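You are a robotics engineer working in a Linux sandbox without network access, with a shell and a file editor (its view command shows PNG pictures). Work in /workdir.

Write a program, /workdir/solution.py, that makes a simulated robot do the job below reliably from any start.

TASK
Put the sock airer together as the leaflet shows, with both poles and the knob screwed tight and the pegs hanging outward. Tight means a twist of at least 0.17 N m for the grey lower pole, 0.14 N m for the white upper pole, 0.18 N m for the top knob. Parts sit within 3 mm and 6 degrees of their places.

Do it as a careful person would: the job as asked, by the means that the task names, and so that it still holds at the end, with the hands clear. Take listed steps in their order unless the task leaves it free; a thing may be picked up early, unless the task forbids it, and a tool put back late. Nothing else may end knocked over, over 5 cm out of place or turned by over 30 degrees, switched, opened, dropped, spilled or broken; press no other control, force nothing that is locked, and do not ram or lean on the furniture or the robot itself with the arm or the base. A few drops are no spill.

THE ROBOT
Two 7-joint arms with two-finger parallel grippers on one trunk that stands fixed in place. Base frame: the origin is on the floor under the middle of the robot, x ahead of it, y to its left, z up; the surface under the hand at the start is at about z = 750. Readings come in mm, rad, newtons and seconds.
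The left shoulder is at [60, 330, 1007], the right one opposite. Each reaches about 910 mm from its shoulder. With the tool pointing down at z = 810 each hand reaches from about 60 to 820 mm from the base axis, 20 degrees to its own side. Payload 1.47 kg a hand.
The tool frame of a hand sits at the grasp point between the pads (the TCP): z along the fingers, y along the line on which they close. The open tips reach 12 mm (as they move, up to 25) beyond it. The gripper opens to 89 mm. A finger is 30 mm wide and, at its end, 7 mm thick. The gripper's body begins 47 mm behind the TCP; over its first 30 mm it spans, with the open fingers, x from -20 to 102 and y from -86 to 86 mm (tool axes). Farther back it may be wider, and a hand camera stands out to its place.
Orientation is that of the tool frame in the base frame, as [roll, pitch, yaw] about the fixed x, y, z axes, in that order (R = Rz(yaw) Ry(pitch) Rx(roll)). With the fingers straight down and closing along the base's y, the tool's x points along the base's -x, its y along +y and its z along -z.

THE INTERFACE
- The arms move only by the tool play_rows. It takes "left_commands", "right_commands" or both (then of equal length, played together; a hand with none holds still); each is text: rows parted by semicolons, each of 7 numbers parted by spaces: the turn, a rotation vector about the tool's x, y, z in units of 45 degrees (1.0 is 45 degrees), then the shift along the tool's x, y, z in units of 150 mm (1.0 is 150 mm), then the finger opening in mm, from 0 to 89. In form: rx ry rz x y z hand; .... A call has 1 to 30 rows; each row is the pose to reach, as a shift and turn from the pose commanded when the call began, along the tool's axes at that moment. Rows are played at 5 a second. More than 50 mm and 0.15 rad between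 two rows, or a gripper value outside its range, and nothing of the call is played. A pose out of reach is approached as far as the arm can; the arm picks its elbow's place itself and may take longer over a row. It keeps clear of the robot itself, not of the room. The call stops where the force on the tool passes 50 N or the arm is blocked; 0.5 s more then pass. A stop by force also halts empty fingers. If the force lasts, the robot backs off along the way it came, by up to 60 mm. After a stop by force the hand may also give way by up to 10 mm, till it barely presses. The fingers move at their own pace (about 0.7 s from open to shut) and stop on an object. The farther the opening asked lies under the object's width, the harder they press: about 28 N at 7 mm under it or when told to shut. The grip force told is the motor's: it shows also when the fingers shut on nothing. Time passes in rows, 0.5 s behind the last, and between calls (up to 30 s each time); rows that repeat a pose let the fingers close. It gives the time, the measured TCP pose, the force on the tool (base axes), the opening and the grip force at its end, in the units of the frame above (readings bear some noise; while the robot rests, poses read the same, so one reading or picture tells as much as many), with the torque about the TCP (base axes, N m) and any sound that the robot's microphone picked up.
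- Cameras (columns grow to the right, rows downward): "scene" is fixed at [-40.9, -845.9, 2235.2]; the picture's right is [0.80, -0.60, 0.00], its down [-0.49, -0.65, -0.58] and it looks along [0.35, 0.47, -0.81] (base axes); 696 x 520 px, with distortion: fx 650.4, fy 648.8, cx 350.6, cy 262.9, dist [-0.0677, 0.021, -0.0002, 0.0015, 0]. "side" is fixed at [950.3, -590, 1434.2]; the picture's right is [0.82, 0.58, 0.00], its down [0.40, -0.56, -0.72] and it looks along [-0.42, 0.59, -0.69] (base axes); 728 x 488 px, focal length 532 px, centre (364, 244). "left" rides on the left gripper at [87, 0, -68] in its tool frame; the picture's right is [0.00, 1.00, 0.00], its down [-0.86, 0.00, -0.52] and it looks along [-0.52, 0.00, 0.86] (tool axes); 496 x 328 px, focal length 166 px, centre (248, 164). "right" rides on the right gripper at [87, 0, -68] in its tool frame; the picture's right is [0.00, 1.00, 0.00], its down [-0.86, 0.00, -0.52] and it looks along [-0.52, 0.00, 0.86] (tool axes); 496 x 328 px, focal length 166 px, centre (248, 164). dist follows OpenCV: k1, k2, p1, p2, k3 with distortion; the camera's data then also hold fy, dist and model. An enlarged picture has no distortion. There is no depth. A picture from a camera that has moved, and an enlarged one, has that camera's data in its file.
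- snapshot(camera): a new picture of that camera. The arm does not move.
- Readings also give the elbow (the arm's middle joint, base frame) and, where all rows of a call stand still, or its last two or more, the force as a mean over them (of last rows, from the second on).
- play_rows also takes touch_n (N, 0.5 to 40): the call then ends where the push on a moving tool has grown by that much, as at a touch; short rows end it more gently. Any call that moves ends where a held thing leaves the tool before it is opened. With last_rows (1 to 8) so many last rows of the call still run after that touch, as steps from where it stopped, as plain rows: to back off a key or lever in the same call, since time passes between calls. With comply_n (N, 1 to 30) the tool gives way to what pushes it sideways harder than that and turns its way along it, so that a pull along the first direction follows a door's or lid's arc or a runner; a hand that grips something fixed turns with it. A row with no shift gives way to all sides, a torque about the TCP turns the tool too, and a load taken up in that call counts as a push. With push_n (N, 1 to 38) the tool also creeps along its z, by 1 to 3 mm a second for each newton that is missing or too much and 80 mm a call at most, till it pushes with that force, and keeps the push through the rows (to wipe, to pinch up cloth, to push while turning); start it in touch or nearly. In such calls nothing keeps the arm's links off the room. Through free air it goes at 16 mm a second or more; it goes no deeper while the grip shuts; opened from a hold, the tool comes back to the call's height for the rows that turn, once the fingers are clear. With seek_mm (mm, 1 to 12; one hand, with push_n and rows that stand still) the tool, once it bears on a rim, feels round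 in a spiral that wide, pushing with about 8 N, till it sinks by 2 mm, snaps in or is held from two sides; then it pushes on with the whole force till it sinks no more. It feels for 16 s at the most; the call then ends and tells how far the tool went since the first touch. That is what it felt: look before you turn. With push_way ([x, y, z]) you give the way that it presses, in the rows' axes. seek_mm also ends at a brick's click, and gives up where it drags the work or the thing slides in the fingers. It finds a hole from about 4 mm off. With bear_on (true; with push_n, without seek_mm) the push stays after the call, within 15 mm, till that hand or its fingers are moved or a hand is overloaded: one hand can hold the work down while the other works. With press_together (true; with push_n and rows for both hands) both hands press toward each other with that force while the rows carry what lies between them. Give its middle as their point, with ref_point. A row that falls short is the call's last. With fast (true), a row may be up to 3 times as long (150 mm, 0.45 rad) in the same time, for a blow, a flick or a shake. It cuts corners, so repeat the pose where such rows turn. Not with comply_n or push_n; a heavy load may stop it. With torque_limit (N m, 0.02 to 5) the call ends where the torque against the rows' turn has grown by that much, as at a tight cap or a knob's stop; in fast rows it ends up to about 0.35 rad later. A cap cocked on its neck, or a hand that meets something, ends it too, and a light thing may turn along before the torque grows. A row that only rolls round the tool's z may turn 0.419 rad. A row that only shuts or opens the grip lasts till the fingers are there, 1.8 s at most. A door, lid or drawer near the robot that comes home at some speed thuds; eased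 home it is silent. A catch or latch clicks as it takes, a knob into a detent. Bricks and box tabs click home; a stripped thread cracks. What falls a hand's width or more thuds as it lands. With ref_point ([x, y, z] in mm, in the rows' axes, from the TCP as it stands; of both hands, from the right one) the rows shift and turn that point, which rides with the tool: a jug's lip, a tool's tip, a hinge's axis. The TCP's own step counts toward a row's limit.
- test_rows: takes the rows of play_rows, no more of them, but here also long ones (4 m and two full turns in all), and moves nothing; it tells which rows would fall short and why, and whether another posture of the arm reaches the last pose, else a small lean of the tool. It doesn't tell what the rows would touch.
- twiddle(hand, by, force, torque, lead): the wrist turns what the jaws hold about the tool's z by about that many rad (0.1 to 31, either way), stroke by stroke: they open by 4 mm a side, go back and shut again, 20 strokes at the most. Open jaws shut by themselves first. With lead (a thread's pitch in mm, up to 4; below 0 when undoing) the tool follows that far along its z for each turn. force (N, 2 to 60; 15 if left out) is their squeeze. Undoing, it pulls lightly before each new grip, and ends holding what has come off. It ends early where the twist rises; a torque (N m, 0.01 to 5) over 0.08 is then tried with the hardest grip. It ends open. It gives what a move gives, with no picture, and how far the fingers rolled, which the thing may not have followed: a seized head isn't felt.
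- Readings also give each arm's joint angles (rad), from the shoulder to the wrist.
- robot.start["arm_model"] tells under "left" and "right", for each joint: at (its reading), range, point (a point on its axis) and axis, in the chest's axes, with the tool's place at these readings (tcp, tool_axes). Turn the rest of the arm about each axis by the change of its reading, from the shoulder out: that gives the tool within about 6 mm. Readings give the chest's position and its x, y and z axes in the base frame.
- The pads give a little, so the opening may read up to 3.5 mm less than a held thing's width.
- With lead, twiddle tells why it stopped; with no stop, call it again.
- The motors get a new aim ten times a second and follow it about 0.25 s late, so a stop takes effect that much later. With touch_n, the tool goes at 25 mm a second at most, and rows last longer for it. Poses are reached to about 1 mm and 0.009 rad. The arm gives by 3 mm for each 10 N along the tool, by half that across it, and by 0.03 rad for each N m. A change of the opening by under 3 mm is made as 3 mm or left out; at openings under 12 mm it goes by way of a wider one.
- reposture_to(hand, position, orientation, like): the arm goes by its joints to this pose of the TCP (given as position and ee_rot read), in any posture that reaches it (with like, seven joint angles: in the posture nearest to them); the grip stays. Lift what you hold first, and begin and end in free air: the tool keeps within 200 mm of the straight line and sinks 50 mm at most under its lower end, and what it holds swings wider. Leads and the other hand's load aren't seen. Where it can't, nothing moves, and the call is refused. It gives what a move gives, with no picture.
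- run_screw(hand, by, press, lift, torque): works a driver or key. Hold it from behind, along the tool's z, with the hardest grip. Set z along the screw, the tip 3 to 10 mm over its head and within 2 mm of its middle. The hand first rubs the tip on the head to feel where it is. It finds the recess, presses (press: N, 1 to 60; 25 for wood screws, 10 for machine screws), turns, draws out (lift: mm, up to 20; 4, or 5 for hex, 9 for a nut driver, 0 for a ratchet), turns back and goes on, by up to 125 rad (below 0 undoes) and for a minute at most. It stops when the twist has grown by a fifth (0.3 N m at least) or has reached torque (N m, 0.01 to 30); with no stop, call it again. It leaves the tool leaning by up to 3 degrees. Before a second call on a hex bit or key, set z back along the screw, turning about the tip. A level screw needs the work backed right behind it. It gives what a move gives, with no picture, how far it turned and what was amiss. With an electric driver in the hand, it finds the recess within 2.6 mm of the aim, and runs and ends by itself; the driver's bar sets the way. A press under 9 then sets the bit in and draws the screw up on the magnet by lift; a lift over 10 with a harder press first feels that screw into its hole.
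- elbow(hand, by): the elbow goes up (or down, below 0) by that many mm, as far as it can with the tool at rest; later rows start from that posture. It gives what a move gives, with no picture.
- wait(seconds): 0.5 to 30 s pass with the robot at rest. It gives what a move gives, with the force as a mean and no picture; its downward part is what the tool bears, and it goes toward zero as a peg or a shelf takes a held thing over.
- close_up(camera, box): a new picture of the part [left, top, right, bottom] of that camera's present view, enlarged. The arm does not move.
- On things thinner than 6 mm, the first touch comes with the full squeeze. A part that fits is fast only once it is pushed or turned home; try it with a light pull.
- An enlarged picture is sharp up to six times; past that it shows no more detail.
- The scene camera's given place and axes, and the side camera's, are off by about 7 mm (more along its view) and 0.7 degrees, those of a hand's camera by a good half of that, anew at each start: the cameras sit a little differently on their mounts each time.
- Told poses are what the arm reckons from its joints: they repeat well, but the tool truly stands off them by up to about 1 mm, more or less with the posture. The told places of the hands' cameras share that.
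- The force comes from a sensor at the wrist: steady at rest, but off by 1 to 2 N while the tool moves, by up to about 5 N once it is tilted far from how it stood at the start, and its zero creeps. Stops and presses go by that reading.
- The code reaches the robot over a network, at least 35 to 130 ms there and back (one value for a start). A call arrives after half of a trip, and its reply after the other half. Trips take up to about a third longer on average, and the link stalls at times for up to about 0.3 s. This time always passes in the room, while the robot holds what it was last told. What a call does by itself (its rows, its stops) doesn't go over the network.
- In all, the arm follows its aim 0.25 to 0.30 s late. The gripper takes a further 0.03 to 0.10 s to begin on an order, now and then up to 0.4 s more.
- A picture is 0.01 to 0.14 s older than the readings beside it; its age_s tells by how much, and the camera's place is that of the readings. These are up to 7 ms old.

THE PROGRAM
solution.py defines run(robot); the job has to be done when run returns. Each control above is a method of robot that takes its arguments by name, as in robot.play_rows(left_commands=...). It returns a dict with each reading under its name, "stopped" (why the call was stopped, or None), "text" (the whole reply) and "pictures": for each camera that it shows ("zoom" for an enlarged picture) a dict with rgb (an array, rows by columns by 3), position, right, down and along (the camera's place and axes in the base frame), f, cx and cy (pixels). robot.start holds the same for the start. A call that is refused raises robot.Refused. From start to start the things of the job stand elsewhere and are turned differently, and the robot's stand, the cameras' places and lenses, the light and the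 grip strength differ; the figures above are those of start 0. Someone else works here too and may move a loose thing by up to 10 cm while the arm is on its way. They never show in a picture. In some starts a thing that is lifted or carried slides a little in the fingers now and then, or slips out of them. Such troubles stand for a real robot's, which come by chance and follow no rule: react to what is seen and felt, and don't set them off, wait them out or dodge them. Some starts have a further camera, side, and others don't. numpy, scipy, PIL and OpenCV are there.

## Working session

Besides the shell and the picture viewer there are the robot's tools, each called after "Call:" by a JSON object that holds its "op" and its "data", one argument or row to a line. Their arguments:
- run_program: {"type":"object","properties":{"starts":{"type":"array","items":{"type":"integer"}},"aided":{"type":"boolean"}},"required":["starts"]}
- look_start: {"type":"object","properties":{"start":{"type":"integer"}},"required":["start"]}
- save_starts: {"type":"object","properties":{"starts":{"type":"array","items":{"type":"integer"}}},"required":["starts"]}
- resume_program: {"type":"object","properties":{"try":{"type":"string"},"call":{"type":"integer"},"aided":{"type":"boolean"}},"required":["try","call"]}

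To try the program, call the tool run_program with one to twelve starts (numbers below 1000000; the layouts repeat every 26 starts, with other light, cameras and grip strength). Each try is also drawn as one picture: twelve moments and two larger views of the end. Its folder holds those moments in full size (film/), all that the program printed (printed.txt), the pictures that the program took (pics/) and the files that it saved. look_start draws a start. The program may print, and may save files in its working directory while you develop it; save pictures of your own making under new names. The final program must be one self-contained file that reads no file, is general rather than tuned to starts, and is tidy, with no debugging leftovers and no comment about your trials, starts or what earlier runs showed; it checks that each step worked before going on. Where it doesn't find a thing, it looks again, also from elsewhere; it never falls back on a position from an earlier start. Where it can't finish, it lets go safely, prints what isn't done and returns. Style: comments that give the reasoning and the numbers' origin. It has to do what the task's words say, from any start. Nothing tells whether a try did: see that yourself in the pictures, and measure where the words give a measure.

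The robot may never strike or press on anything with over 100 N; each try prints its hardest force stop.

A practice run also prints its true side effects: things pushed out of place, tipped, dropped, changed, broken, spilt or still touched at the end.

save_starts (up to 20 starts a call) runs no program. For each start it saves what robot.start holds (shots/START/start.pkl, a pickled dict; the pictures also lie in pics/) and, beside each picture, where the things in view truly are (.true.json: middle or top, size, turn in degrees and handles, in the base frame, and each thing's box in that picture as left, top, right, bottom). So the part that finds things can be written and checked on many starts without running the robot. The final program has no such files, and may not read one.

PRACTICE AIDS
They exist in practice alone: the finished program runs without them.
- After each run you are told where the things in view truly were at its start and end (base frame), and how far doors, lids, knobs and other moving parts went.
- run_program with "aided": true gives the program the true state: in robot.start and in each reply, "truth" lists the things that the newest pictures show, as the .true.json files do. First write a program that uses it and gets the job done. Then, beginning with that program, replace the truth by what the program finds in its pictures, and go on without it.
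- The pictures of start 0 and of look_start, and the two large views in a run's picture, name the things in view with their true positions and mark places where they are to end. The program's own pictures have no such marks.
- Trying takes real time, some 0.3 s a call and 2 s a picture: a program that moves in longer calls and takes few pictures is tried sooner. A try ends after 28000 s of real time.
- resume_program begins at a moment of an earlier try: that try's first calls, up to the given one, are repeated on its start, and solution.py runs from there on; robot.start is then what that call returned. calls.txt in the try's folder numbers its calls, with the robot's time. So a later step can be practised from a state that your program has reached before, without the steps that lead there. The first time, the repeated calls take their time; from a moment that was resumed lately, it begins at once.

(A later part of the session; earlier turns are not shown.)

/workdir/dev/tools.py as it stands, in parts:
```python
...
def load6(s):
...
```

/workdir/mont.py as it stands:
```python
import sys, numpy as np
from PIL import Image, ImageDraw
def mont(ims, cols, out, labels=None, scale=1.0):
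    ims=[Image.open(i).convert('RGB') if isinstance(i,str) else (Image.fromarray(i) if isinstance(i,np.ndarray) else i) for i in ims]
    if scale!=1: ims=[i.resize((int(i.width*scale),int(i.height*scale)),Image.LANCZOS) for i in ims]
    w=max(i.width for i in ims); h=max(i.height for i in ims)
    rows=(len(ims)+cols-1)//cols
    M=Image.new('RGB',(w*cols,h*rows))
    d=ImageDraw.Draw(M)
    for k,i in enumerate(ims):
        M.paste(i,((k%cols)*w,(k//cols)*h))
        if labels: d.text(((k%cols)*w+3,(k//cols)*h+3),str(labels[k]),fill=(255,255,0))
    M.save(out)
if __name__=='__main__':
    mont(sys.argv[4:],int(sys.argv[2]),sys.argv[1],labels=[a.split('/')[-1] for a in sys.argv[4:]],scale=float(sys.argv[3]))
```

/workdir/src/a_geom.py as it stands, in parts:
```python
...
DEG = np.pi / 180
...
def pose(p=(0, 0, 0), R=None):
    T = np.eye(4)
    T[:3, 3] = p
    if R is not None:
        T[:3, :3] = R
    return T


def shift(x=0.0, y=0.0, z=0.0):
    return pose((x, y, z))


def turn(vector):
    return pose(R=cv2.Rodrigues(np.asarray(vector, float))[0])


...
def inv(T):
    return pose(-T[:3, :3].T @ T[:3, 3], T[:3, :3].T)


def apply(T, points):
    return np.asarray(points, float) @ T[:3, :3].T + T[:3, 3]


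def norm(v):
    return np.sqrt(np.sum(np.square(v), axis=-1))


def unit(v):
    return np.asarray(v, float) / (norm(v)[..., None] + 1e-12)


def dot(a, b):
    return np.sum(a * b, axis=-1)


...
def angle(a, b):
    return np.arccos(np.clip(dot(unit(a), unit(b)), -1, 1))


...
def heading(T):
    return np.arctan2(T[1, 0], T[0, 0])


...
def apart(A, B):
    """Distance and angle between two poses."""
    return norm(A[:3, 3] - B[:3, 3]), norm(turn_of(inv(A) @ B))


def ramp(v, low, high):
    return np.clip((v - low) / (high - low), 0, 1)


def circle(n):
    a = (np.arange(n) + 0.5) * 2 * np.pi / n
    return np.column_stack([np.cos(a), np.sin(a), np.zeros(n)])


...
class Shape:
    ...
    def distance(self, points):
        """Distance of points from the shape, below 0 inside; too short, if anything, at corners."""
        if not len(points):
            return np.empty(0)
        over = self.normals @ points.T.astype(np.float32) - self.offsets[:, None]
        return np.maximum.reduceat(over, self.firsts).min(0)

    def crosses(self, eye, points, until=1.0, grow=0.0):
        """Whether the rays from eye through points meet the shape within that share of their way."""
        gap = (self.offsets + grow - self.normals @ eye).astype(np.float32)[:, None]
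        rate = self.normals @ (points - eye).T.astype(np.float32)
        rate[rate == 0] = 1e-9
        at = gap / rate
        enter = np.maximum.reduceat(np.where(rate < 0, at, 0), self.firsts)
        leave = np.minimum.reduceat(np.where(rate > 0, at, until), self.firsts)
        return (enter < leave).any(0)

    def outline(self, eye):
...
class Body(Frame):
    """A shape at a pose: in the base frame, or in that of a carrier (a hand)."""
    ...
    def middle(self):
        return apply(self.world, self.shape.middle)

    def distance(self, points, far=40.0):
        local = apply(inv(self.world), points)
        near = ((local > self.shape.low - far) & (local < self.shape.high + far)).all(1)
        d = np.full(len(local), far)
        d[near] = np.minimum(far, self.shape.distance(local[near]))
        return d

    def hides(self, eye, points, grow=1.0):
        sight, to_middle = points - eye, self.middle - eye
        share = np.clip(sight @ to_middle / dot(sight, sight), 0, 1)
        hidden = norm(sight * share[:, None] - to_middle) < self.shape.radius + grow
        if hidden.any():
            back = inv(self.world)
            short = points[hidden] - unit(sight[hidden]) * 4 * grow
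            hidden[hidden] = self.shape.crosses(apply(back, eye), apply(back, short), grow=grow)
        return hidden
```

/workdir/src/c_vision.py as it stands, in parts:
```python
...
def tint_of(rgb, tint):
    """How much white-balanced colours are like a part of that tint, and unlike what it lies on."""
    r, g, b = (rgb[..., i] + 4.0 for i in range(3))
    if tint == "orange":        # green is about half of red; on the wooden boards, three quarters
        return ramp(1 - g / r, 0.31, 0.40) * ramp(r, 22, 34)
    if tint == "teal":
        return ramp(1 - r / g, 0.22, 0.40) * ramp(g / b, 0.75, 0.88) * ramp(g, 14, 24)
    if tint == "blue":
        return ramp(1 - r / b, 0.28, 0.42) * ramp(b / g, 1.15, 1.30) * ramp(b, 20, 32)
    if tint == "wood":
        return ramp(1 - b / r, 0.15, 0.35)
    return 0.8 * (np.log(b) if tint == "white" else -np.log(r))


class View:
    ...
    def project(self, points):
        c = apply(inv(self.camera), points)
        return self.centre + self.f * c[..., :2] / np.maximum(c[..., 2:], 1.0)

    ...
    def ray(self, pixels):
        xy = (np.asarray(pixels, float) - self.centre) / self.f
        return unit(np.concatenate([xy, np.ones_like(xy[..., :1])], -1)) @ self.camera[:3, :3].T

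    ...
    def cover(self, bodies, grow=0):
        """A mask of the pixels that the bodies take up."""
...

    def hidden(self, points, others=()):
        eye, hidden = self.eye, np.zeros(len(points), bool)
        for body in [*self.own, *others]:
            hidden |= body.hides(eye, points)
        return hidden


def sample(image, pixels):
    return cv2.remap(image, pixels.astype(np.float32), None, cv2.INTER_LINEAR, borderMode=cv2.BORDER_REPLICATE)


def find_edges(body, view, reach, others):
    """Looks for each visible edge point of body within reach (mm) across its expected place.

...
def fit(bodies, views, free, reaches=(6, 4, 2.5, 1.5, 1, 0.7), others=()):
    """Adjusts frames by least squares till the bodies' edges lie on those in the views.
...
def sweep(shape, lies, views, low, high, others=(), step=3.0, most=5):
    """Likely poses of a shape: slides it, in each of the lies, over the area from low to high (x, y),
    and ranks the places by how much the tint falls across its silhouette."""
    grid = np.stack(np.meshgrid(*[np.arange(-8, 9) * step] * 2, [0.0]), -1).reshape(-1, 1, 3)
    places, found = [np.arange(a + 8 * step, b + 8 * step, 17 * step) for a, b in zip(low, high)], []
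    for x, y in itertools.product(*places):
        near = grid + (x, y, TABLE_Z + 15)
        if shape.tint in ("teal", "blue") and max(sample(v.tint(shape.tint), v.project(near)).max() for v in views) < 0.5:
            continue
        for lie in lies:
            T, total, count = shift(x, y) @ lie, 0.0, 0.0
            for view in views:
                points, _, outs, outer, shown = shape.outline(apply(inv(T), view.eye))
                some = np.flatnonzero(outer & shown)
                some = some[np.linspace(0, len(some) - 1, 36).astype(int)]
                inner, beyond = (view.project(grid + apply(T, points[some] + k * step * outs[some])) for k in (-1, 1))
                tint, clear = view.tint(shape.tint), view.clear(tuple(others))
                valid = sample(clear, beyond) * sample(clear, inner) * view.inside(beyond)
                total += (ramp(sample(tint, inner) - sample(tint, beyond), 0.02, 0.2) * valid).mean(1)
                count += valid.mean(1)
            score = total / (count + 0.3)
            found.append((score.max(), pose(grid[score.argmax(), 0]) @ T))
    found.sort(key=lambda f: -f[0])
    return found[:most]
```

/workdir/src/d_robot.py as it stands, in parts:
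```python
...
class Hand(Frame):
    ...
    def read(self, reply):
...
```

```bash
cd /workdir && cat > /tmp/v.py <<'E'
import json,glob,numpy as np
for s in range(13):
    T={}
    for f in glob.glob(f'shots/{s}/pics/*.true.json'):
        for t in json.load(open(f))['things']: T[(t['name'],tuple(t['centre']))]=t
    g=lambda n:np.array([t['centre'][:2] for t in T.values() if n in t['name']])
    f=g('foot'); 
    print(s,'foot',f,[np.hypot(*(f[0]-(60,330*k))).round() for k in (1,-1)] if len(f) else '','rack',g('arm').mean(0).round(),'dish',g('dish'),'hub',g('hub'),'disc',g('disc'),{t['name'] for t in T.values()}-{'airer arm','hanging peg','airer foot','drip dish','slotted hub','lock disc'})
E
python /tmp/v.py | sed 's/np.float64//g'
```

```text
0 foot [[586.  25.]] [(608.0), (635.0)] rack [ 575. -171.] dish [[663. 355.]] hub [[525. 329.]] disc [[408. 238.]] set()
1 foot [[677.   2.]] [(699.0), (701.0)] rack [ 579. -187.] dish [[693. 289.]] hub [[470. 336.]] disc [[479. 185.]] set()
2 foot [[ 676. -104.]] [(754.0), (656.0)] rack [ 616. -321.] dish [[751. 222.]] hub [[545. 260.]] disc [[472. 137.]] set()
3 foot [[647. -78.]] [(715.0), (639.0)] rack [ 567. -273.] dish [[663. 255.]] hub [[498. 336.]] disc [[458. 226.]] set()
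4 foot [[615. -81.]] [(691.0), (608.0)] rack [ 575. -271.] dish [[654. 276.]] hub [[470. 298.]] disc [[537. 192.]] set()
5 foot [[655. -63.]] [(713.0), (652.0)] rack [ 569. -251.] dish [[748. 272.]] hub [[460. 285.]] disc [[433. 103.]] set()
6 foot [[709. -50.]] [(752.0), (707.0)] rack [ 625. -269.] dish [[713. 255.]] hub [[538. 264.]] disc [[515. 160.]] set()
7 foot [[724. 111.]] [(699.0), (797.0)] rack [ 625. -121.] dish [[758. 411.]] hub [[577. 484.]] disc [[527. 250.]] set()
8 foot [[652.  82.]] [(642.0), (721.0)] rack [ 578. -130.] dish [[646. 393.]] hub [[446. 461.]] disc [[419. 263.]] set()
9 foot [[ 652. -147.]] [(760.0), (620.0)] rack [ 575. -321.] dish [[654. 180.]] hub [[425. 215.]] disc [[408.  45.]] set()
10 foot [[556.   1.]] [(595.0), (596.0)] rack [ 527. -228.] dish [[593. 320.]] hub [[470. 321.]] disc [[385. 150.]] set()
11 foot [[638. -13.]] [(672.0), (659.0)] rack [ 575. -221.] dish [[700. 343.]] hub [[439. 257.]] disc [[470. 149.]] set()
12 foot [[550. -74.]] [(635.0), (553.0)] rack [ 525. -271.] dish [[674. 291.]] hub [[490. 260.]] disc [[353. 158.]] set()
```

```bash
cd /workdir && python - <<'E'
s=open('src/a_geom.py').read()
s=s.replace('''    def crosses(self, eye, points, until=1.0, grow=0.0):
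        """Whether the rays from eye through points meet the shape within that share of their way."""
''','''    def entry(self, eye, points, until=1.0, grow=0.0):
        """At what share of their way the rays from eye to points enter the shape; until, if not by then."""
''').replace('''        return (enter < leave).any(0)
''','''        return np.where(enter < leave, enter, until).min(0)

    def crosses(self, eye, points, until=1.0, grow=0.0):
        return self.entry(eye, points, until, grow) < until
''')
s=s.replace('''    def hides(self, eye, points, grow=1.0):
        sight, to_middle = points - eye, self.middle - eye
        share = np.clip(sight @ to_middle / dot(sight, sight), 0, 1)
        hidden = norm(sight * share[:, None] - to_middle) < self.shape.radius + grow
        if hidden.any():
            back = inv(self.world)
            short = points[hidden] - unit(sight[hidden]) * 4 * grow
            hidden[hidden] = self.shape.crosses(apply(back, eye), apply(back, short), grow=grow)
        return hidden
''','''    def gap(self, other, far=40.0):
        if norm(self.middle - other.middle) > self.shape.radius + other.shape.radius + far:
            return far
        return min(a.distance(apply(b.world, b.shape.wire), far).min() for a, b in ((self, other), (other, self)))

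    def entry(self, eye, points, grow=1.0):
        sight, to_middle = points - eye, self.middle - eye
        nearest = sight * np.clip(sight @ to_middle / dot(sight, sight), 0, 1)[:, None]
        near, shares = norm(nearest - to_middle) < self.shape.radius + grow, np.ones(len(points), np.float32)
        if near.any():
            back = inv(self.world)
            shares[near] = self.shape.entry(apply(back, eye), apply(back, points[near]), grow=grow)
        return shares

    def hides(self, eye, points, grow=1.0):
        return self.entry(eye, points - unit(points - eye) * 4 * grow, grow) < 1
''')
open('src/a_geom.py','w').write(s)
s=open('src/c_vision.py').read()
s=s.replace('''            hidden |= body.hides(eye, points)
        return hidden
''','''            hidden |= body.hides(eye, points)
        return hidden

    def behind(self, points, others):
        """As hidden, for very many points: by way of a coarse picture of distances."""
        grid = np.stack(np.meshgrid(*(np.arange(0, n, 4) for n in self.size)), -1)
        eye, ends = self.eye, self.eye + 2000 * self.ray(grid.reshape(-1, 2))
        depth = 2000 * np.min([body.entry(eye, ends) for body in [*self.own, *others]], 0).reshape(grid.shape[:2])
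        return norm(points - eye) > sample(depth, self.project(points) / 4) + 3
''')
s=s.replace('''    return cv2.remap(image, pixels.astype(np.float32), None, cv2.INTER_LINEAR, borderMode=cv2.BORDER_REPLICATE)
''','''    flat = np.resize(pixels.astype(np.float32), (pixels.size // 512 + 1, 256, 2))
    values = cv2.remap(image, flat, None, cv2.INTER_LINEAR, borderMode=cv2.BORDER_REPLICATE)
    return values.reshape(-1, *image.shape[2:])[:pixels.size // 2].reshape(pixels.shape[:-1] + image.shape[2:])


def lattice(low, high, step):
    return np.stack(np.meshgrid(*(np.arange(a, b + 1e-6, step) for a, b in zip(low, high)), indexing="ij"), -1)


def best_views(views, point, radius):
    """Of each station's views, the sharpest that shows the surroundings of a point."""
    best, around = {}, point + radius * circle(6)
    for view in sorted(views, key=lambda v: (v.inside(v.project(around)).sum(), v.f)):
        if view.inside(view.project(point)):
            best[view.station] = view
    return list(best.values())
''')
s+='''
def carve(shape, views, middle, span, others, most=10):
    """Likely poses, in any lie, of a brightly tinted shape within span of middle.

    Each point of space scores by how many of the views show the tint there. Random poses are
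    bred till the shape's inside covers the best-scoring points.
    """
    random, step = np.random.default_rng(0), shape.radius / 20
    low, high = middle - span - shape.radius, middle + span + shape.radius
    low[2] = max(low[2], TABLE_Z - 2 * step)
    space = lattice(low, high, step)
    points, worth = space.reshape(-1, 3), 0.0
    for view in views:
        pixels = view.project(points)
        tinted = sample(view.tint(shape.tint), pixels)
        claimed = sample(view.cover([o for o in others if o.shape.tint == shape.tint]), pixels) > 0.5
        worth = worth + np.where(claimed | view.behind(points, others) | ~view.inside(pixels), 0.3, 2.5 * tinted - 1.5)
    worth, hopeful = worth / len(views), np.flatnonzero(worth > 0)
    worth[points[:, 2] < TABLE_Z - 1] = -1.5
    for body in others:
        worth[hopeful[body.distance(points[hopeful], 1) < -1]] = -1.5
    seeds = points[worth > 0.5 * worth.max() + 0.2]
    if not len(seeds):
        return []
    worth = np.pad(worth.reshape(space.shape[:3]), 1, constant_values=-1.5)
    inside = random.uniform(shape.low, shape.high, (4000, 3))
    inside = inside[np.abs(shape.distance(inside) + 0.9) < 0.6][:130] - shape.middle

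    def score(places, turns):
        cells = ((inside @ turns.transpose(0, 2, 1) + places[:, None] - low) / step + 1.5).astype(int)
        return worth.flat[np.ravel_multi_index(cells.T, worth.shape, mode="clip")].mean(0)

    places = seeds[random.integers(len(seeds), size=12000)] + random.normal(0, step, (12000, 3))
    turns = Rotation.random(len(places), random_state=random).as_matrix()
    scores = score(places, turns)
    for keep, spread in ((300, 1), (200, 0.8), (150, 0.6), (100, 0.45), (80, 0.3), (60, 0.2), (60, 0.12)):
        kept = np.argsort(-scores)[:keep].repeat(24)
        change = random.normal(0, spread, (len(kept), 6)) * (np.arange(len(kept)) % 24 > 0)[:, None]
        places = places[kept] + change[:, :3] * shape.radius / 12
        turns = turns[kept] @ Rotation.from_rotvec(change[:, 3:] * (0.15, 0.15, 0.4)).as_matrix()
        scores = score(places, turns)
        best = scores.reshape(keep, 24).argmax(1) + 24 * np.arange(keep)
        places, turns, scores = places[best], turns[best], scores[best]
    found = []
    for i in np.argsort(-scores):
        T = pose(places[i], turns[i]) @ pose(-shape.middle)
        if all(far > shape.radius / 6 or turned > 0.45 for far, turned in (apart(T, other) for _, other in found)):
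            found.append((scores[i], T))
    return found[:most]


'''
s=s.replace("return found[:most]\n\n\n\ndef carve","return found[:most]\n\n\ndef carve")
open('src/c_vision.py','w').write(s)
E
cat > /tmp/pg.py <<'E'
exec(open('/workdir/dev/tools.py').read())
from scipy import ndimage
def find_tinted(shape,views,low,high,others,most):
    found=[]; step=shape.radius/8
    space=lattice((*low,TABLE_Z+3),(*high,TABLE_Z+75),step); points=space.reshape(-1,3)
    wide=[v for v in views if v.f<1.2*FOCAL]
    votes=np.array([(sample(cv2.dilate(v.tint(shape.tint),np.ones((2,2))),v.project(points))>.4)&v.inside(v.project(points)) for v in wide])
    some=votes.sum(0)>=min(2,len(wide)); points,votes=points[some],votes[:,some]
    agreed=np.all([vote|v.hidden(points,others)|~v.inside(v.project(points)) for v,vote in zip(wide,votes)],0)
    points,votes=points[agreed],votes[:,agreed]
    for _ in range(most+6):
        weight=np.maximum(votes.sum(0)-1,0)
        if weight.sum()<8 or len(found)==most: break
        P,w=points[weight>0],weight[weight>0]; near=norm(P[::len(P)//500+1,None]-P)<shape.radius*.8; n=near[np.argmax(near@w)]; middle=w[n]@P[n]/w[n].sum()
        V=best_views(views,middle,shape.radius*.8); t=time.time()
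        O=[o for o in others+found if norm(o.middle-middle)<o.shape.radius+150]
        C=carve(shape,V,middle,shape.radius*.6,O,8); t1=time.time(); B=[]
        for sc,T in C:
            if sc<C[0][0]-.2: break
            b=Body(shape,T); fit([b],V,{b:(.3,4)},(3,2,1.5,1,1,.7),O); b.sc=sc; B.append(b)
        B.sort(key=lambda b:-b.quality-b.sc/2)
        print('   ',middle.round(),w[n].sum(),len(V),'%.1f %.1f'%(t1-t,time.time()-t1),*['%.2f/%.2f/%.0f'%(b.sc,b.quality,apart(b.T,B[0].T)[1]/DEG) for b in B[:5]],end=' ')
        if B and B[0].quality>.5 and B[0].sc>.4:
            b=B[0]; found.append(b)
            votes&=np.array([sample(v.cover([b],2),v.project(points))<.5 for v in wide])
            t=min(TR,key=lambda t:norm(t['centre']-b.middle)); print('OK err %.1f tilt %.0f/%d'%(norm(t['centre']-b.middle),angle(b.T[:3,2],Z)/DEG,t['tilt']))
        else: votes[:,norm(points-middle)<shape.radius*.8]=False; print('no')
    return found
for s in map(int,sys.argv[1:]):
    P=load6(s); TR=[t for t in P['truth'].values() if 'peg' in t['name']]
    V=[d['mk']() for d in P['data'] if d['tag'][0] in('over','part','arms') and d['side']=='right']; V2=[v for v in V if v.f<200]
    c=sweep(RACK,[shift(z=750)@turn(Z*a*DEG) for a in range(-12,13,3)],V2,(450,-400),(800,0),step=6)
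    r=Body(RACK,c[0][1]); fit([r],V2,{r:(1e-3,1e-3,.1,10,10,.1)},reaches=(9,6,4,3,2,1)); print(s,'rack q%.2f %.1f'%(r.quality,heading(r.T)/DEG),len(TR))
    A=[Body(ARM,r.T@shift(x,50.5,28)@turn(-90*DEG*Z)) for x in range(-125,126,50)]
    find_tinted(PEG,V,(330,-600),(900,100),[r]+A,6)
E
python /tmp/pg.py 0 1 3 4 5 10 11
```

```text
0 rack q0.88 -0.0 6
    [ 599. -259.  769.] 696 3 0.5 0.3 0.77/0.88/0 0.65/0.67/6 0.64/0.49/22 0.58/0.48/69 0.69/0.42/25 OK err 1.3 tilt 86/86
    [ 764. -284.  768.] 466 3 0.4 0.4 0.87/0.89/0 0.90/0.74/5 0.78/0.55/43 0.78/0.54/17 0.83/0.51/24 OK err 2.3 tilt 67/66
    [ 741. -170.  770.] 371 3 0.4 0.4 0.69/0.47/0 0.73/0.44/168 0.70/0.44/156 0.67/0.45/126 0.70/0.42/174 no
    [ 547. -269.  767.] 369 3 0.5 0.4 0.32/0.41/0 0.28/0.39/93 0.20/0.42/33 0.23/0.38/176 0.25/0.33/119 no
    [ 459. -371.  768.] 260 3 0.4 0.2 0.73/0.91/0 0.53/0.61/3 0.54/0.47/25 0.56/0.43/177 OK err 1.0 tilt 66/66
    [ 471. -333.  761.] 204 3 0.4 0.4 0.24/0.37/0 0.08/0.45/126 0.13/0.41/126 0.17/0.38/14 0.10/0.39/25 no
    [ 765. -179.  755.] 26 3 0.4 0.3 0.71/0.48/0 0.72/0.42/38 0.72/0.40/147 0.68/0.42/138 0.65/0.43/6 no
    [ 513. -263.  753.] 19 3 0.4 0.4 0.17/0.44/0 0.30/0.38/29 0.20/0.41/162 0.20/0.38/115 0.23/0.34/127 no
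    [ 724. -171.  794.] 8 3 0.4 0.3 0.73/0.64/0 0.72/0.44/153 0.70/0.42/142 0.67/0.42/132 0.71/0.40/164 OK err 3.4 tilt 49/56
1 rack q0.85 -4.8 6
    [ 726. -275.  765.] 445 3 0.4 0.4 0.65/0.85/0 0.58/0.43/37 0.56/0.40/48 0.55/0.40/179 0.54/0.38/169 OK err 0.5 tilt 75/74
    [ 390. -248.  764.] 159 3 0.4 0.3 0.51/0.55/0 0.44/0.53/173 0.51/0.46/31 0.45/0.37/170 0.43/0.38/165 OK err 19.9 tilt 154/99
    [ 785. -183.  770.] 80 3 0.4 0.3 -0.15/0.45/0 -0.06/0.40/179 -0.08/0.40/178 -0.10/0.41/173 -0.13/0.38/88 no
    [ 492. -361.  760.] 20 3 0.3 0.3 -0.06/0.41/0 -0.20/0.44/1 -0.14/0.39/14 -0.20/0.41/149 -0.20/0.35/180 no
    [ 563. -384.  755.] 12 3 0.4 0.2 0.26/0.46/0 0.27/0.26/174 0.20/0.26/20 0.24/0.21/179 0.22/0.16/179 no
    [ 613. -383.  760.] 8 3 0.4 0.4 -0.45/0.34/0 -0.43/0.32/44 -0.45/0.32/18 -0.46/0.32/157 -0.44/0.28/127 no
3 rack q0.87 -0.2 6
    [ 725. -250.  766.] 480 3 0.4 0.4 0.80/0.69/0 0.67/0.57/136 0.71/0.52/135 0.73/0.50/147 0.69/0.44/141 OK err 0.7 tilt 89/86
    [ 505. -442.  773.] 366 3 0.4 0.4 0.47/0.62/0 0.46/0.52/179 0.45/0.52/169 0.42/0.52/5 0.45/0.50/131 OK err 4.9 tilt 49/56
    [ 446. -444.  765.] 371 3 0.4 0.4 0.22/0.45/0 0.26/0.37/104 0.23/0.35/157 0.23/0.35/115 0.22/0.34/114 no
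    [ 779. -386.  767.] 168 3 0.3 0.3 0.42/0.47/0 0.34/0.38/84 0.32/0.38/101 0.30/0.38/77 0.26/0.39/172 no
    [ 679. -495.  762.] 160 3 0.3 0.3 0.32/0.72/0 0.27/0.43/44 0.22/0.40/168 0.24/0.34/168 0.14/0.38/172 no
    [ 401. -381.  769.] 67 3 0.4 0.3 0.33/0.56/0 0.32/0.55/167 0.27/0.57/36 0.29/0.55/174 0.35/0.49/10 no
    [ 435. -414.  770.] 32 3 0.4 0.3 0.42/0.79/0 0.42/0.57/175 0.41/0.55/125 0.45/0.50/119 0.43/0.43/111 OK err 18.7 tilt 77/76
    [ 435. -414.  770.] 32 3 0.4 0.3 0.42/0.61/0 0.39/0.48/23 0.40/0.46/17 0.38/0.48/23 0.38/0.45/152 OK err 10.1 tilt 90/86
    [ 756. -405.  760.] 6 3 0.3 0.3 0.38/0.42/0 0.32/0.42/68 0.27/0.41/82 0.29/0.40/62 0.30/0.36/92 no
4 rack q0.90 -0.0 6
    [ 693. -435.  770.] 810 3 0.4 0.4 0.84/0.92/0 0.82/0.91/2 0.75/0.49/101 0.72/0.45/107 0.66/0.47/25 OK err 1.3 tilt 85/86
    [ 627. -366.  770.] 747 3 0.4 0.3 0.89/0.94/0 0.77/0.57/76 0.74/0.50/29 0.76/0.49/79 0.71/0.49/36 OK err 1.4 tilt 86/86
    [ 513. -361.  766.] 714 3 0.4 0.2 0.87/0.90/0 0.74/0.51/70 0.78/0.46/40 0.73/0.45/46 OK err 1.1 tilt 86/86
    [ 767. -310.  764.] 542 3 0.4 0.4 0.78/0.75/0 0.85/0.60/16 0.83/0.57/39 0.81/0.56/33 0.75/0.56/46 OK err 4.1 tilt 93/86
    [ 718. -409.  775.] 233 3 0.4 0.3 0.51/0.80/0 0.45/0.54/10 0.45/0.48/162 0.44/0.47/168 0.45/0.46/178 OK err 2.2 tilt 58/56
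    [ 438. -485.  766.] 202 3 0.3 0.3 0.63/0.92/0 0.47/0.77/180 0.48/0.59/6 0.56/0.53/178 0.44/0.49/176 OK err 1.2 tilt 66/66
5 rack q0.90 2.7 6
    [ 704. -331.  769.] 806 3 0.4 0.3 0.85/0.84/0 0.87/0.48/118 0.73/0.50/104 0.77/0.47/126 0.83/0.42/115 OK err 1.7 tilt 85/86
    [ 545. -345.  767.] 752 3 0.5 0.2 0.86/0.75/0 0.82/0.53/33 0.69/0.53/58 0.67/0.53/13 0.74/0.43/69 OK err 1.3 tilt 86/86
    [ 411. -355.  766.] 203 3 0.4 0.3 0.46/0.90/0 0.46/0.70/5 0.51/0.53/21 0.44/0.40/52 0.47/0.38/171 OK err 0.9 tilt 86/86
    [ 801. -303.  767.] 136 3 0.3 0.2 0.40/0.80/0 0.49/0.71/1 0.30/0.61/9 0.29/0.39/171 OK err 0.9 tilt 67/66
    [ 584. -404.  764.] 77 3 0.4 0.4 0.04/0.58/0 0.03/0.47/23 0.02/0.45/60 0.06/0.42/24 -0.01/0.41/175 no
    [ 549. -414.  762.] 33 3 0.4 0.3 -0.01/0.44/0 -0.05/0.41/176 -0.07/0.42/114 -0.07/0.41/112 -0.06/0.41/39 no
    [ 614. -418.  754.] 10 3 0.4 0.4 0.07/0.77/0 -0.03/0.43/47 -0.01/0.41/81 -0.07/0.39/135 -0.08/0.39/107 no
10 rack q0.82 -0.2 6
    [ 697. -314.  764.] 508 3 0.4 0.4 0.74/0.59/0 0.85/0.51/47 0.79/0.52/59 0.75/0.48/57 0.76/0.42/129 OK err 5.3 tilt 85/86
    [ 423. -405.  768.] 457 3 0.3 0.3 0.71/0.95/0 0.75/0.61/15 0.67/0.53/83 0.70/0.52/46 0.68/0.48/67 OK err 0.8 tilt 86/86
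    [ 596. -394.  774.] 360 3 0.4 0.4 0.65/0.95/0 0.58/0.56/7 0.58/0.49/177 0.55/0.49/176 0.58/0.46/179 OK err 1.4 tilt 56/56
    [ 754. -306.  767.] 294 3 0.3 0.4 0.69/0.58/0 0.61/0.62/172 0.66/0.56/180 0.56/0.60/163 0.63/0.56/20 OK err 3.0 tilt 64/66
    [ 416. -310.  769.] 214 3 0.4 0.3 0.30/0.48/0 0.28/0.48/38 0.29/0.45/17 0.26/0.44/102 0.24/0.37/75 no
    [ 507. -387.  766.] 113 3 0.4 0.4 0.14/0.49/0 0.11/0.49/102 0.12/0.48/175 0.14/0.44/11 0.10/0.40/51 no
    [ 392. -324.  756.] 11 3 0.4 0.3 0.23/0.51/0 0.33/0.40/142 0.22/0.40/114 0.23/0.39/151 0.23/0.37/123 no
    [ 427. -304.  799.] 11 3 0.5 0.3 0.25/0.42/0 0.27/0.40/27 0.25/0.40/91 0.24/0.35/92 0.22/0.34/98 no
    [ 528. -404.  758.] 11 3 0.4 0.3 0.18/0.44/0 0.09/0.48/109 0.09/0.47/170 0.09/0.46/26 0.06/0.41/179 no
11 rack q0.87 -0.0 6
    [ 440. -389.  770.] 394 3 0.4 0.3 0.46/0.42/0 0.42/0.44/132 0.46/0.42/4 0.47/0.39/179 0.38/0.37/170 no
    [ 737. -305.  763.] 350 3 0.3 0.3 0.59/0.46/0 0.54/0.48/172 0.52/0.45/5 0.53/0.44/177 0.49/0.46/115 no
    [ 768. -265.  767.] 272 3 0.3 0.3 0.52/0.45/0 0.55/0.43/126 0.55/0.42/71 0.59/0.40/147 0.51/0.43/75 no
    [ 588. -378.  762.] 180 3 0.4 0.4 0.20/0.48/0 0.18/0.48/174 0.18/0.43/68 0.31/0.34/167 0.23/0.37/180 no
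    [ 418. -368.  760.] 121 3 0.4 0.3 0.50/0.45/0 0.36/0.49/27 0.44/0.38/177 0.46/0.36/177 0.40/0.39/179 no
    [ 553. -413.  765.] 53 3 0.4 0.2 0.30/0.14/0 0.30/0.12/174 0.30/0.10/151 0.30/0.00/170 0.30/0.00/179 no
    [ 450. -368.  776.] 30 3 0.4 0.3 0.47/0.44/0 0.45/0.42/169 0.39/0.43/171 0.38/0.40/169 0.40/0.39/52 no
    [ 743. -334.  760.] 19 3 0.3 0.3 0.60/0.61/0 0.48/0.47/132 0.48/0.46/96 0.57/0.39/146 0.52/0.40/118 OK err 2.5 tilt 76/77
    [ 423. -423.  764.] 15 3 0.3 0.3 0.50/0.44/0 0.46/0.43/173 0.44/0.42/130 0.45/0.40/170 0.44/0.33/179 no
    [ 752. -266.  794.] 6 3 0.4 0.4 0.53/0.48/0 0.46/0.45/16 0.53/0.41/171 0.45/0.43/6 0.44/0.41/141 no
    [ 444. -390.  800.] 4 3 0.4 0.3 0.48/0.44/0 0.48/0.40/171 0.45/0.39/177 0.39/0.39/137 0.44/0.35/177 no
```

```bash
cd /workdir && cat > /tmp/v.py <<'E'
exec(open('/workdir/dev/tools.py').read())
ims=[]
for s,c in ((0,(530,-270)),(1,(785,-183)),(1,(492,-361)),(5,(584,-404)),(11,(737,-305)),(11,(440,-389))):
    P=load6(s); key=min((k for k in P['truth'] if 'peg' in k[0]),key=lambda k:norm(np.array(k[1][:2])-c))
    for d in P['data']:
        if d['tag'][:2]==('part',key):
            v=d['mk'](); p=v.project(np.array(key[1])).astype(int); h=int(v.f*50/norm(v.eye-key[1])*1.2)
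            cut=lambda im:cv2.resize(cv2.getRectSubPix(im,(2*h,2*h),(float(p[0]),float(p[1]))),(220,220))
            ims+=[cut((255*(v.rgb/255)**.6).astype('uint8')),np.dstack([cut((v.tint('orange')*255).astype('uint8'))]*3)]
    print(s,key,v.smooth[p[1],p[0]])
mont.mont(ims,6,'pics/a.png')
E
python /tmp/v.py
```

```text
0 ('hanging peg', (530.0, -270.0, 764.0)) [17.97 13.77  9.01]
1 ('hanging peg', (774.0, -181.0, 758.0)) [174.12 108.24  50.94]
1 ('hanging peg', (481.0, -379.0, 761.0)) [90.04 90.3  94.57]
5 ('hanging peg', (603.0, -403.0, 764.0)) [32.06 23.18 14.62]
11 ('hanging peg', (750.0, -315.0, 758.0)) [132.15 109.98  98.87]
11 ('hanging peg', (432.0, -413.0, 763.0)) [131.67  73.53  24.19]
```

View /workdir/pics/a.png

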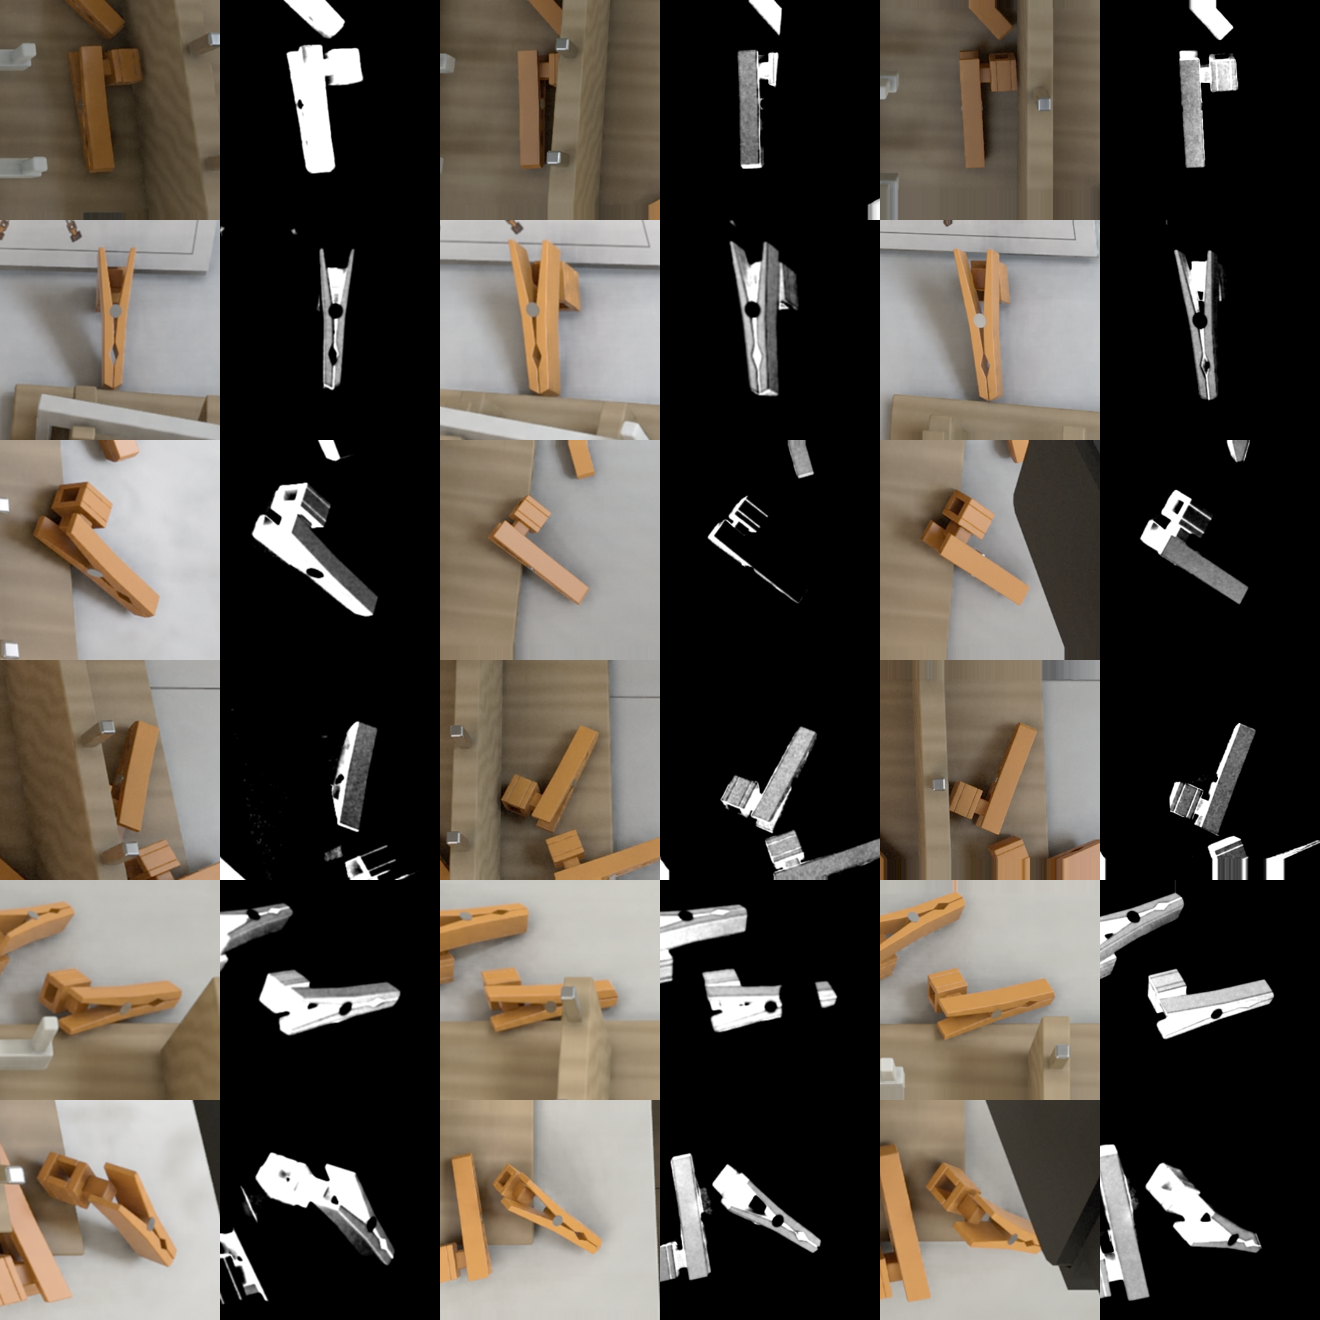

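```bash
cd /workdir && cat > /tmp/v.py <<'E'
exec(open('/workdir/dev/tools.py').read())
ims=[]
for s in (0,1,3,4,5,10,11):
    P=load6(s); H=0
    for d in P['data']:
        if d['tag'][0]=='part' and 'peg' in d['tag'][1][0]:
            c=d['mk']().smooth.reshape(-1,3)+4; c=c[c[:,0]>30]
            H=H+np.histogram2d(1-c[:,1]/c[:,0],1-c[:,2]/c[:,0],[240,330],[(-.1,.7),(-.1,1.)])[0]
    im=cv2.applyColorMap((np.clip(np.log1p(H)/8,0,1)*255).astype('uint8'),cv2.COLORMAP_INFERNO)[...,::-1].copy()
    im[30::30,::3]=200; im[::3,30::30]=200; ims.append(im); print(s,P['G']['right'])
mont.mont(ims,4,'pics/a.png')
E
python /tmp/v.py
```

```text
0 [1.01 0.99 1.01]
1 [0.97 1.   1.04]
3 [0.97 0.98 1.06]
4 [0.94 0.98 1.1 ]
5 [0.94 1.   1.08]
10 [1.   0.98 1.02]
11 [0.96 0.98 1.07]
```

View /workdir/pics/a.png

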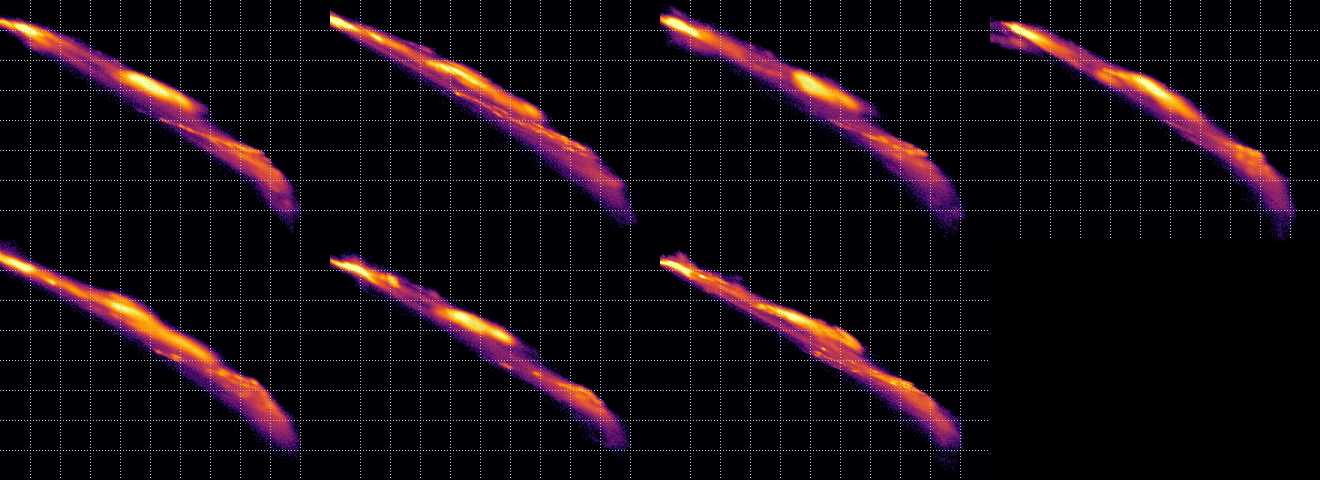

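```bash
cd /workdir && python - <<'E'
s=open('src/c_vision.py').read()
s=s.replace('''    if tint == "orange":        # green is about half of red; on the wooden boards, three quarters
        return ramp(1 - g / r, 0.31, 0.40) * ramp(r, 22, 34)
''','''    if tint == "orange":        # gloss pales a peg to the saturation of wood, but it stays redder
        return ramp(1 - g / r - np.clip(0.5 - 0.46 * b / r, 0.16, 0.33), -0.02, 0.015) * ramp(r, 20, 30)
''')
s=s.replace('''    def hidden(self, points, others=()):''','''    def mask(self, tint, others):
        """Where a part of that tint shows. Off the wooden things, any warm colour is a peg."""
        if tint != "orange":
            return self.tint(tint)
        wood = self.cover([body for body in others if body.shape.tint == "wood"], 2 + int(self.f / 200))
        return np.maximum(self.tint(tint), self.tint("warm") * (1 - wood))

    def hidden(self, points, others=()):''')
s=s.replace('''    if tint == "wood":
''','''    if tint == "warm":
        return ramp(1 - b / r, 0.22, 0.34) * ramp(1 - g / r, 0.1, 0.17) * ramp(r, 20, 30)
    if tint == "wood":
''')
s=s.replace("tinted = sample(view.tint(shape.tint), pixels)","tinted = sample(view.mask(shape.tint, others), pixels)")
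s+='''def find_tinted(shape, views, low, high, others, most):
    """The parts of a brightly tinted shape in an area, however they lie.

    Points of space that look tinted from every station mark where to search. Each part that is
    found accounts for its pixels, so that parts that touch are told apart.
    """
    points = lattice((*low, TABLE_Z + 3), (*high, TABLE_Z + 75), shape.radius / 8).reshape(-1, 3)
    stations = list({view.station: 0 for view in views})
    views = [(stations.index(view.station), view) for view in sorted(views, key=lambda v: v.f)]
    votes, shown = np.zeros((2, len(stations), len(points)), bool)
    for i, view in views:
        pixels = view.project(points)
        inside = view.inside(pixels)
        mask = cv2.dilate(cv2.blur(view.mask(shape.tint, others), (2, 2)), np.ones((3, 3)))
        votes[i, inside], shown[i, inside] = sample(mask, pixels[inside]) > 0.6, True
    some = votes.sum(0) >= 2
    points, votes, shown = points[some], votes[:, some], shown[:, some]
    for i, view in dict(views).items():
        votes &= votes[i] | ~shown[i] | view.hidden(points, others)

    found, known = [], [body for body in others if body.shape.tint == shape.tint]
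    for _ in range(most + 4):
        for i, view in views if known else ():
            pixels = view.project(points)
            votes[i] &= ~view.inside(pixels) | (sample(view.cover(known, 2 + int(view.f / 300)), pixels) < 0.5)
        alive = votes.sum(0) >= 2
        if alive.sum() < 10 or len(found) == most:
            break
        cloud, weight = points[alive], votes[:, alive].sum(0) ** 2
        groups = norm(cloud[::len(cloud) // 300 + 1, None] - cloud) < 0.8 * shape.radius
        group = groups[np.argmax(groups @ weight)]
        middle = weight[group] @ cloud[group] / weight[group].sum()
        near = best_views([view for _, view in views], middle, 0.8 * shape.radius)
        around = [body for body in [*others, *found] if norm(body.middle - middle) < body.shape.radius + 200]
        guesses, known = carve(shape, near, middle, 0.6 * shape.radius, around), []
        guesses = [(score, Body(shape, T)) for score, T in guesses if score > max(0.4, guesses[0][0] - 0.2)]
        for _, body in guesses:
            fit([body], near, {body: (0.3, 4)}, (3, 2, 1.5), around)
        guesses.sort(key=lambda guess: -guess[0] / 2 - guess[1].quality)
        for _, body in guesses[:3]:
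            fit([body], near, {body: (0.3, 4)}, (3, 2, 2, 1.5, 1, 1, 0.7), around)
        if guesses:
            known = [max(guesses[:3], key=lambda guess: guess[0] / 2 + guess[1].quality)[1]]
            found += known
        else:
            votes[:, norm(points - middle) < 0.8 * shape.radius] = False
    return found


'''
open('src/c_vision.py','w').write(s)
E
cat > /tmp/pg.py <<'E'
exec(open('/workdir/dev/tools.py').read())
for s in map(int,sys.argv[1:]):
    P=load6(s); TR=[t for t in P['truth'].values() if 'peg' in t['name']]
    V=[d['mk']() for d in P['data'] if d['tag'][0] in('over','part','arms') and d['side']=='right']; V2=[v for v in V if v.f<200]
    c=sweep(RACK,[shift(z=750)@turn(Z*a*DEG) for a in range(-12,13,3)],V2,(450,-400),(800,0),step=6)
    r=Body(RACK,c[0][1]); fit([r],V2,{r:(1e-3,1e-3,.1,10,10,.1)},reaches=(9,6,4,3,2,1))
    A=[Body(ARM,r.T@shift(x,50.5,28)@turn(-90*DEG*Z)) for x in range(-125,126,50)]
    t=time.time(); F=find_tinted(PEG,V,(330,-600),(900,100),[r]+A,6); print(s,'%.1fs'%(time.time()-t),end=' ')
    for b in F:
        t=min(TR,key=lambda t:norm(t['centre']-b.middle)); print('q%.2f e%.1f t%.0f/%d'%(b.quality,norm(t['centre']-b.middle),angle(b.T[:3,2],Z)/DEG,t['tilt']),end=' | ')
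    print()
E
python /tmp/pg.py 0 1 3 4 5 10 11
```

```text
0 5.8s q0.89 e2.4 t66/66 | q0.90 e0.9 t86/86 | q0.95 e0.8 t56/56 | q0.87 e1.3 t86/86 | q0.93 e1.0 t85/86 | q0.90 e1.1 t66/66 | 
1 5.1s q0.93 e0.5 t75/74 | q0.94 e0.6 t93/93 | q0.93 e1.0 t75/74 | q0.92 e0.7 t86/86 | q0.89 e0.8 t66/66 | q0.59 e20.6 t154/99 | 
3 5.0s q0.88 e0.7 t87/86 | q0.94 e2.3 t67/66 | q0.90 e1.3 t85/86 | q0.74 e2.6 t89/86 | q0.95 e0.9 t56/56 | q0.67 e201.5 t122/66 | 
4 5.7s q0.93 e1.3 t86/86 | q0.95 e1.8 t86/86 | q0.91 e1.2 t86/86 | q0.94 e1.4 t86/86 | q0.88 e1.5 t56/56 | q0.95 e1.3 t66/66 | 
5 5.3s q0.59 e400.7 t86/66 | q0.66 e0.8 t84/86 | q0.90 e1.0 t86/86 | q0.85 e0.7 t86/86 | q0.90 e0.6 t66/66 | q0.63 e0.9 t81/86 | 
10 5.6s q0.92 e1.7 t86/86 | q0.92 e1.9 t67/66 | q0.94 e1.4 t56/56 | q0.95 e0.8 t86/86 | q0.87 e1.6 t86/86 | q0.82 e1.3 t85/86 | 
11 5.6s q0.95 e2.2 t66/66 | q0.94 e0.9 t56/56 | q0.94 e1.0 t77/77 | q0.73 e2.3 t90/86 | q0.88 e0.7 t87/86 | q0.93 e1.7 t79/80 | 
```

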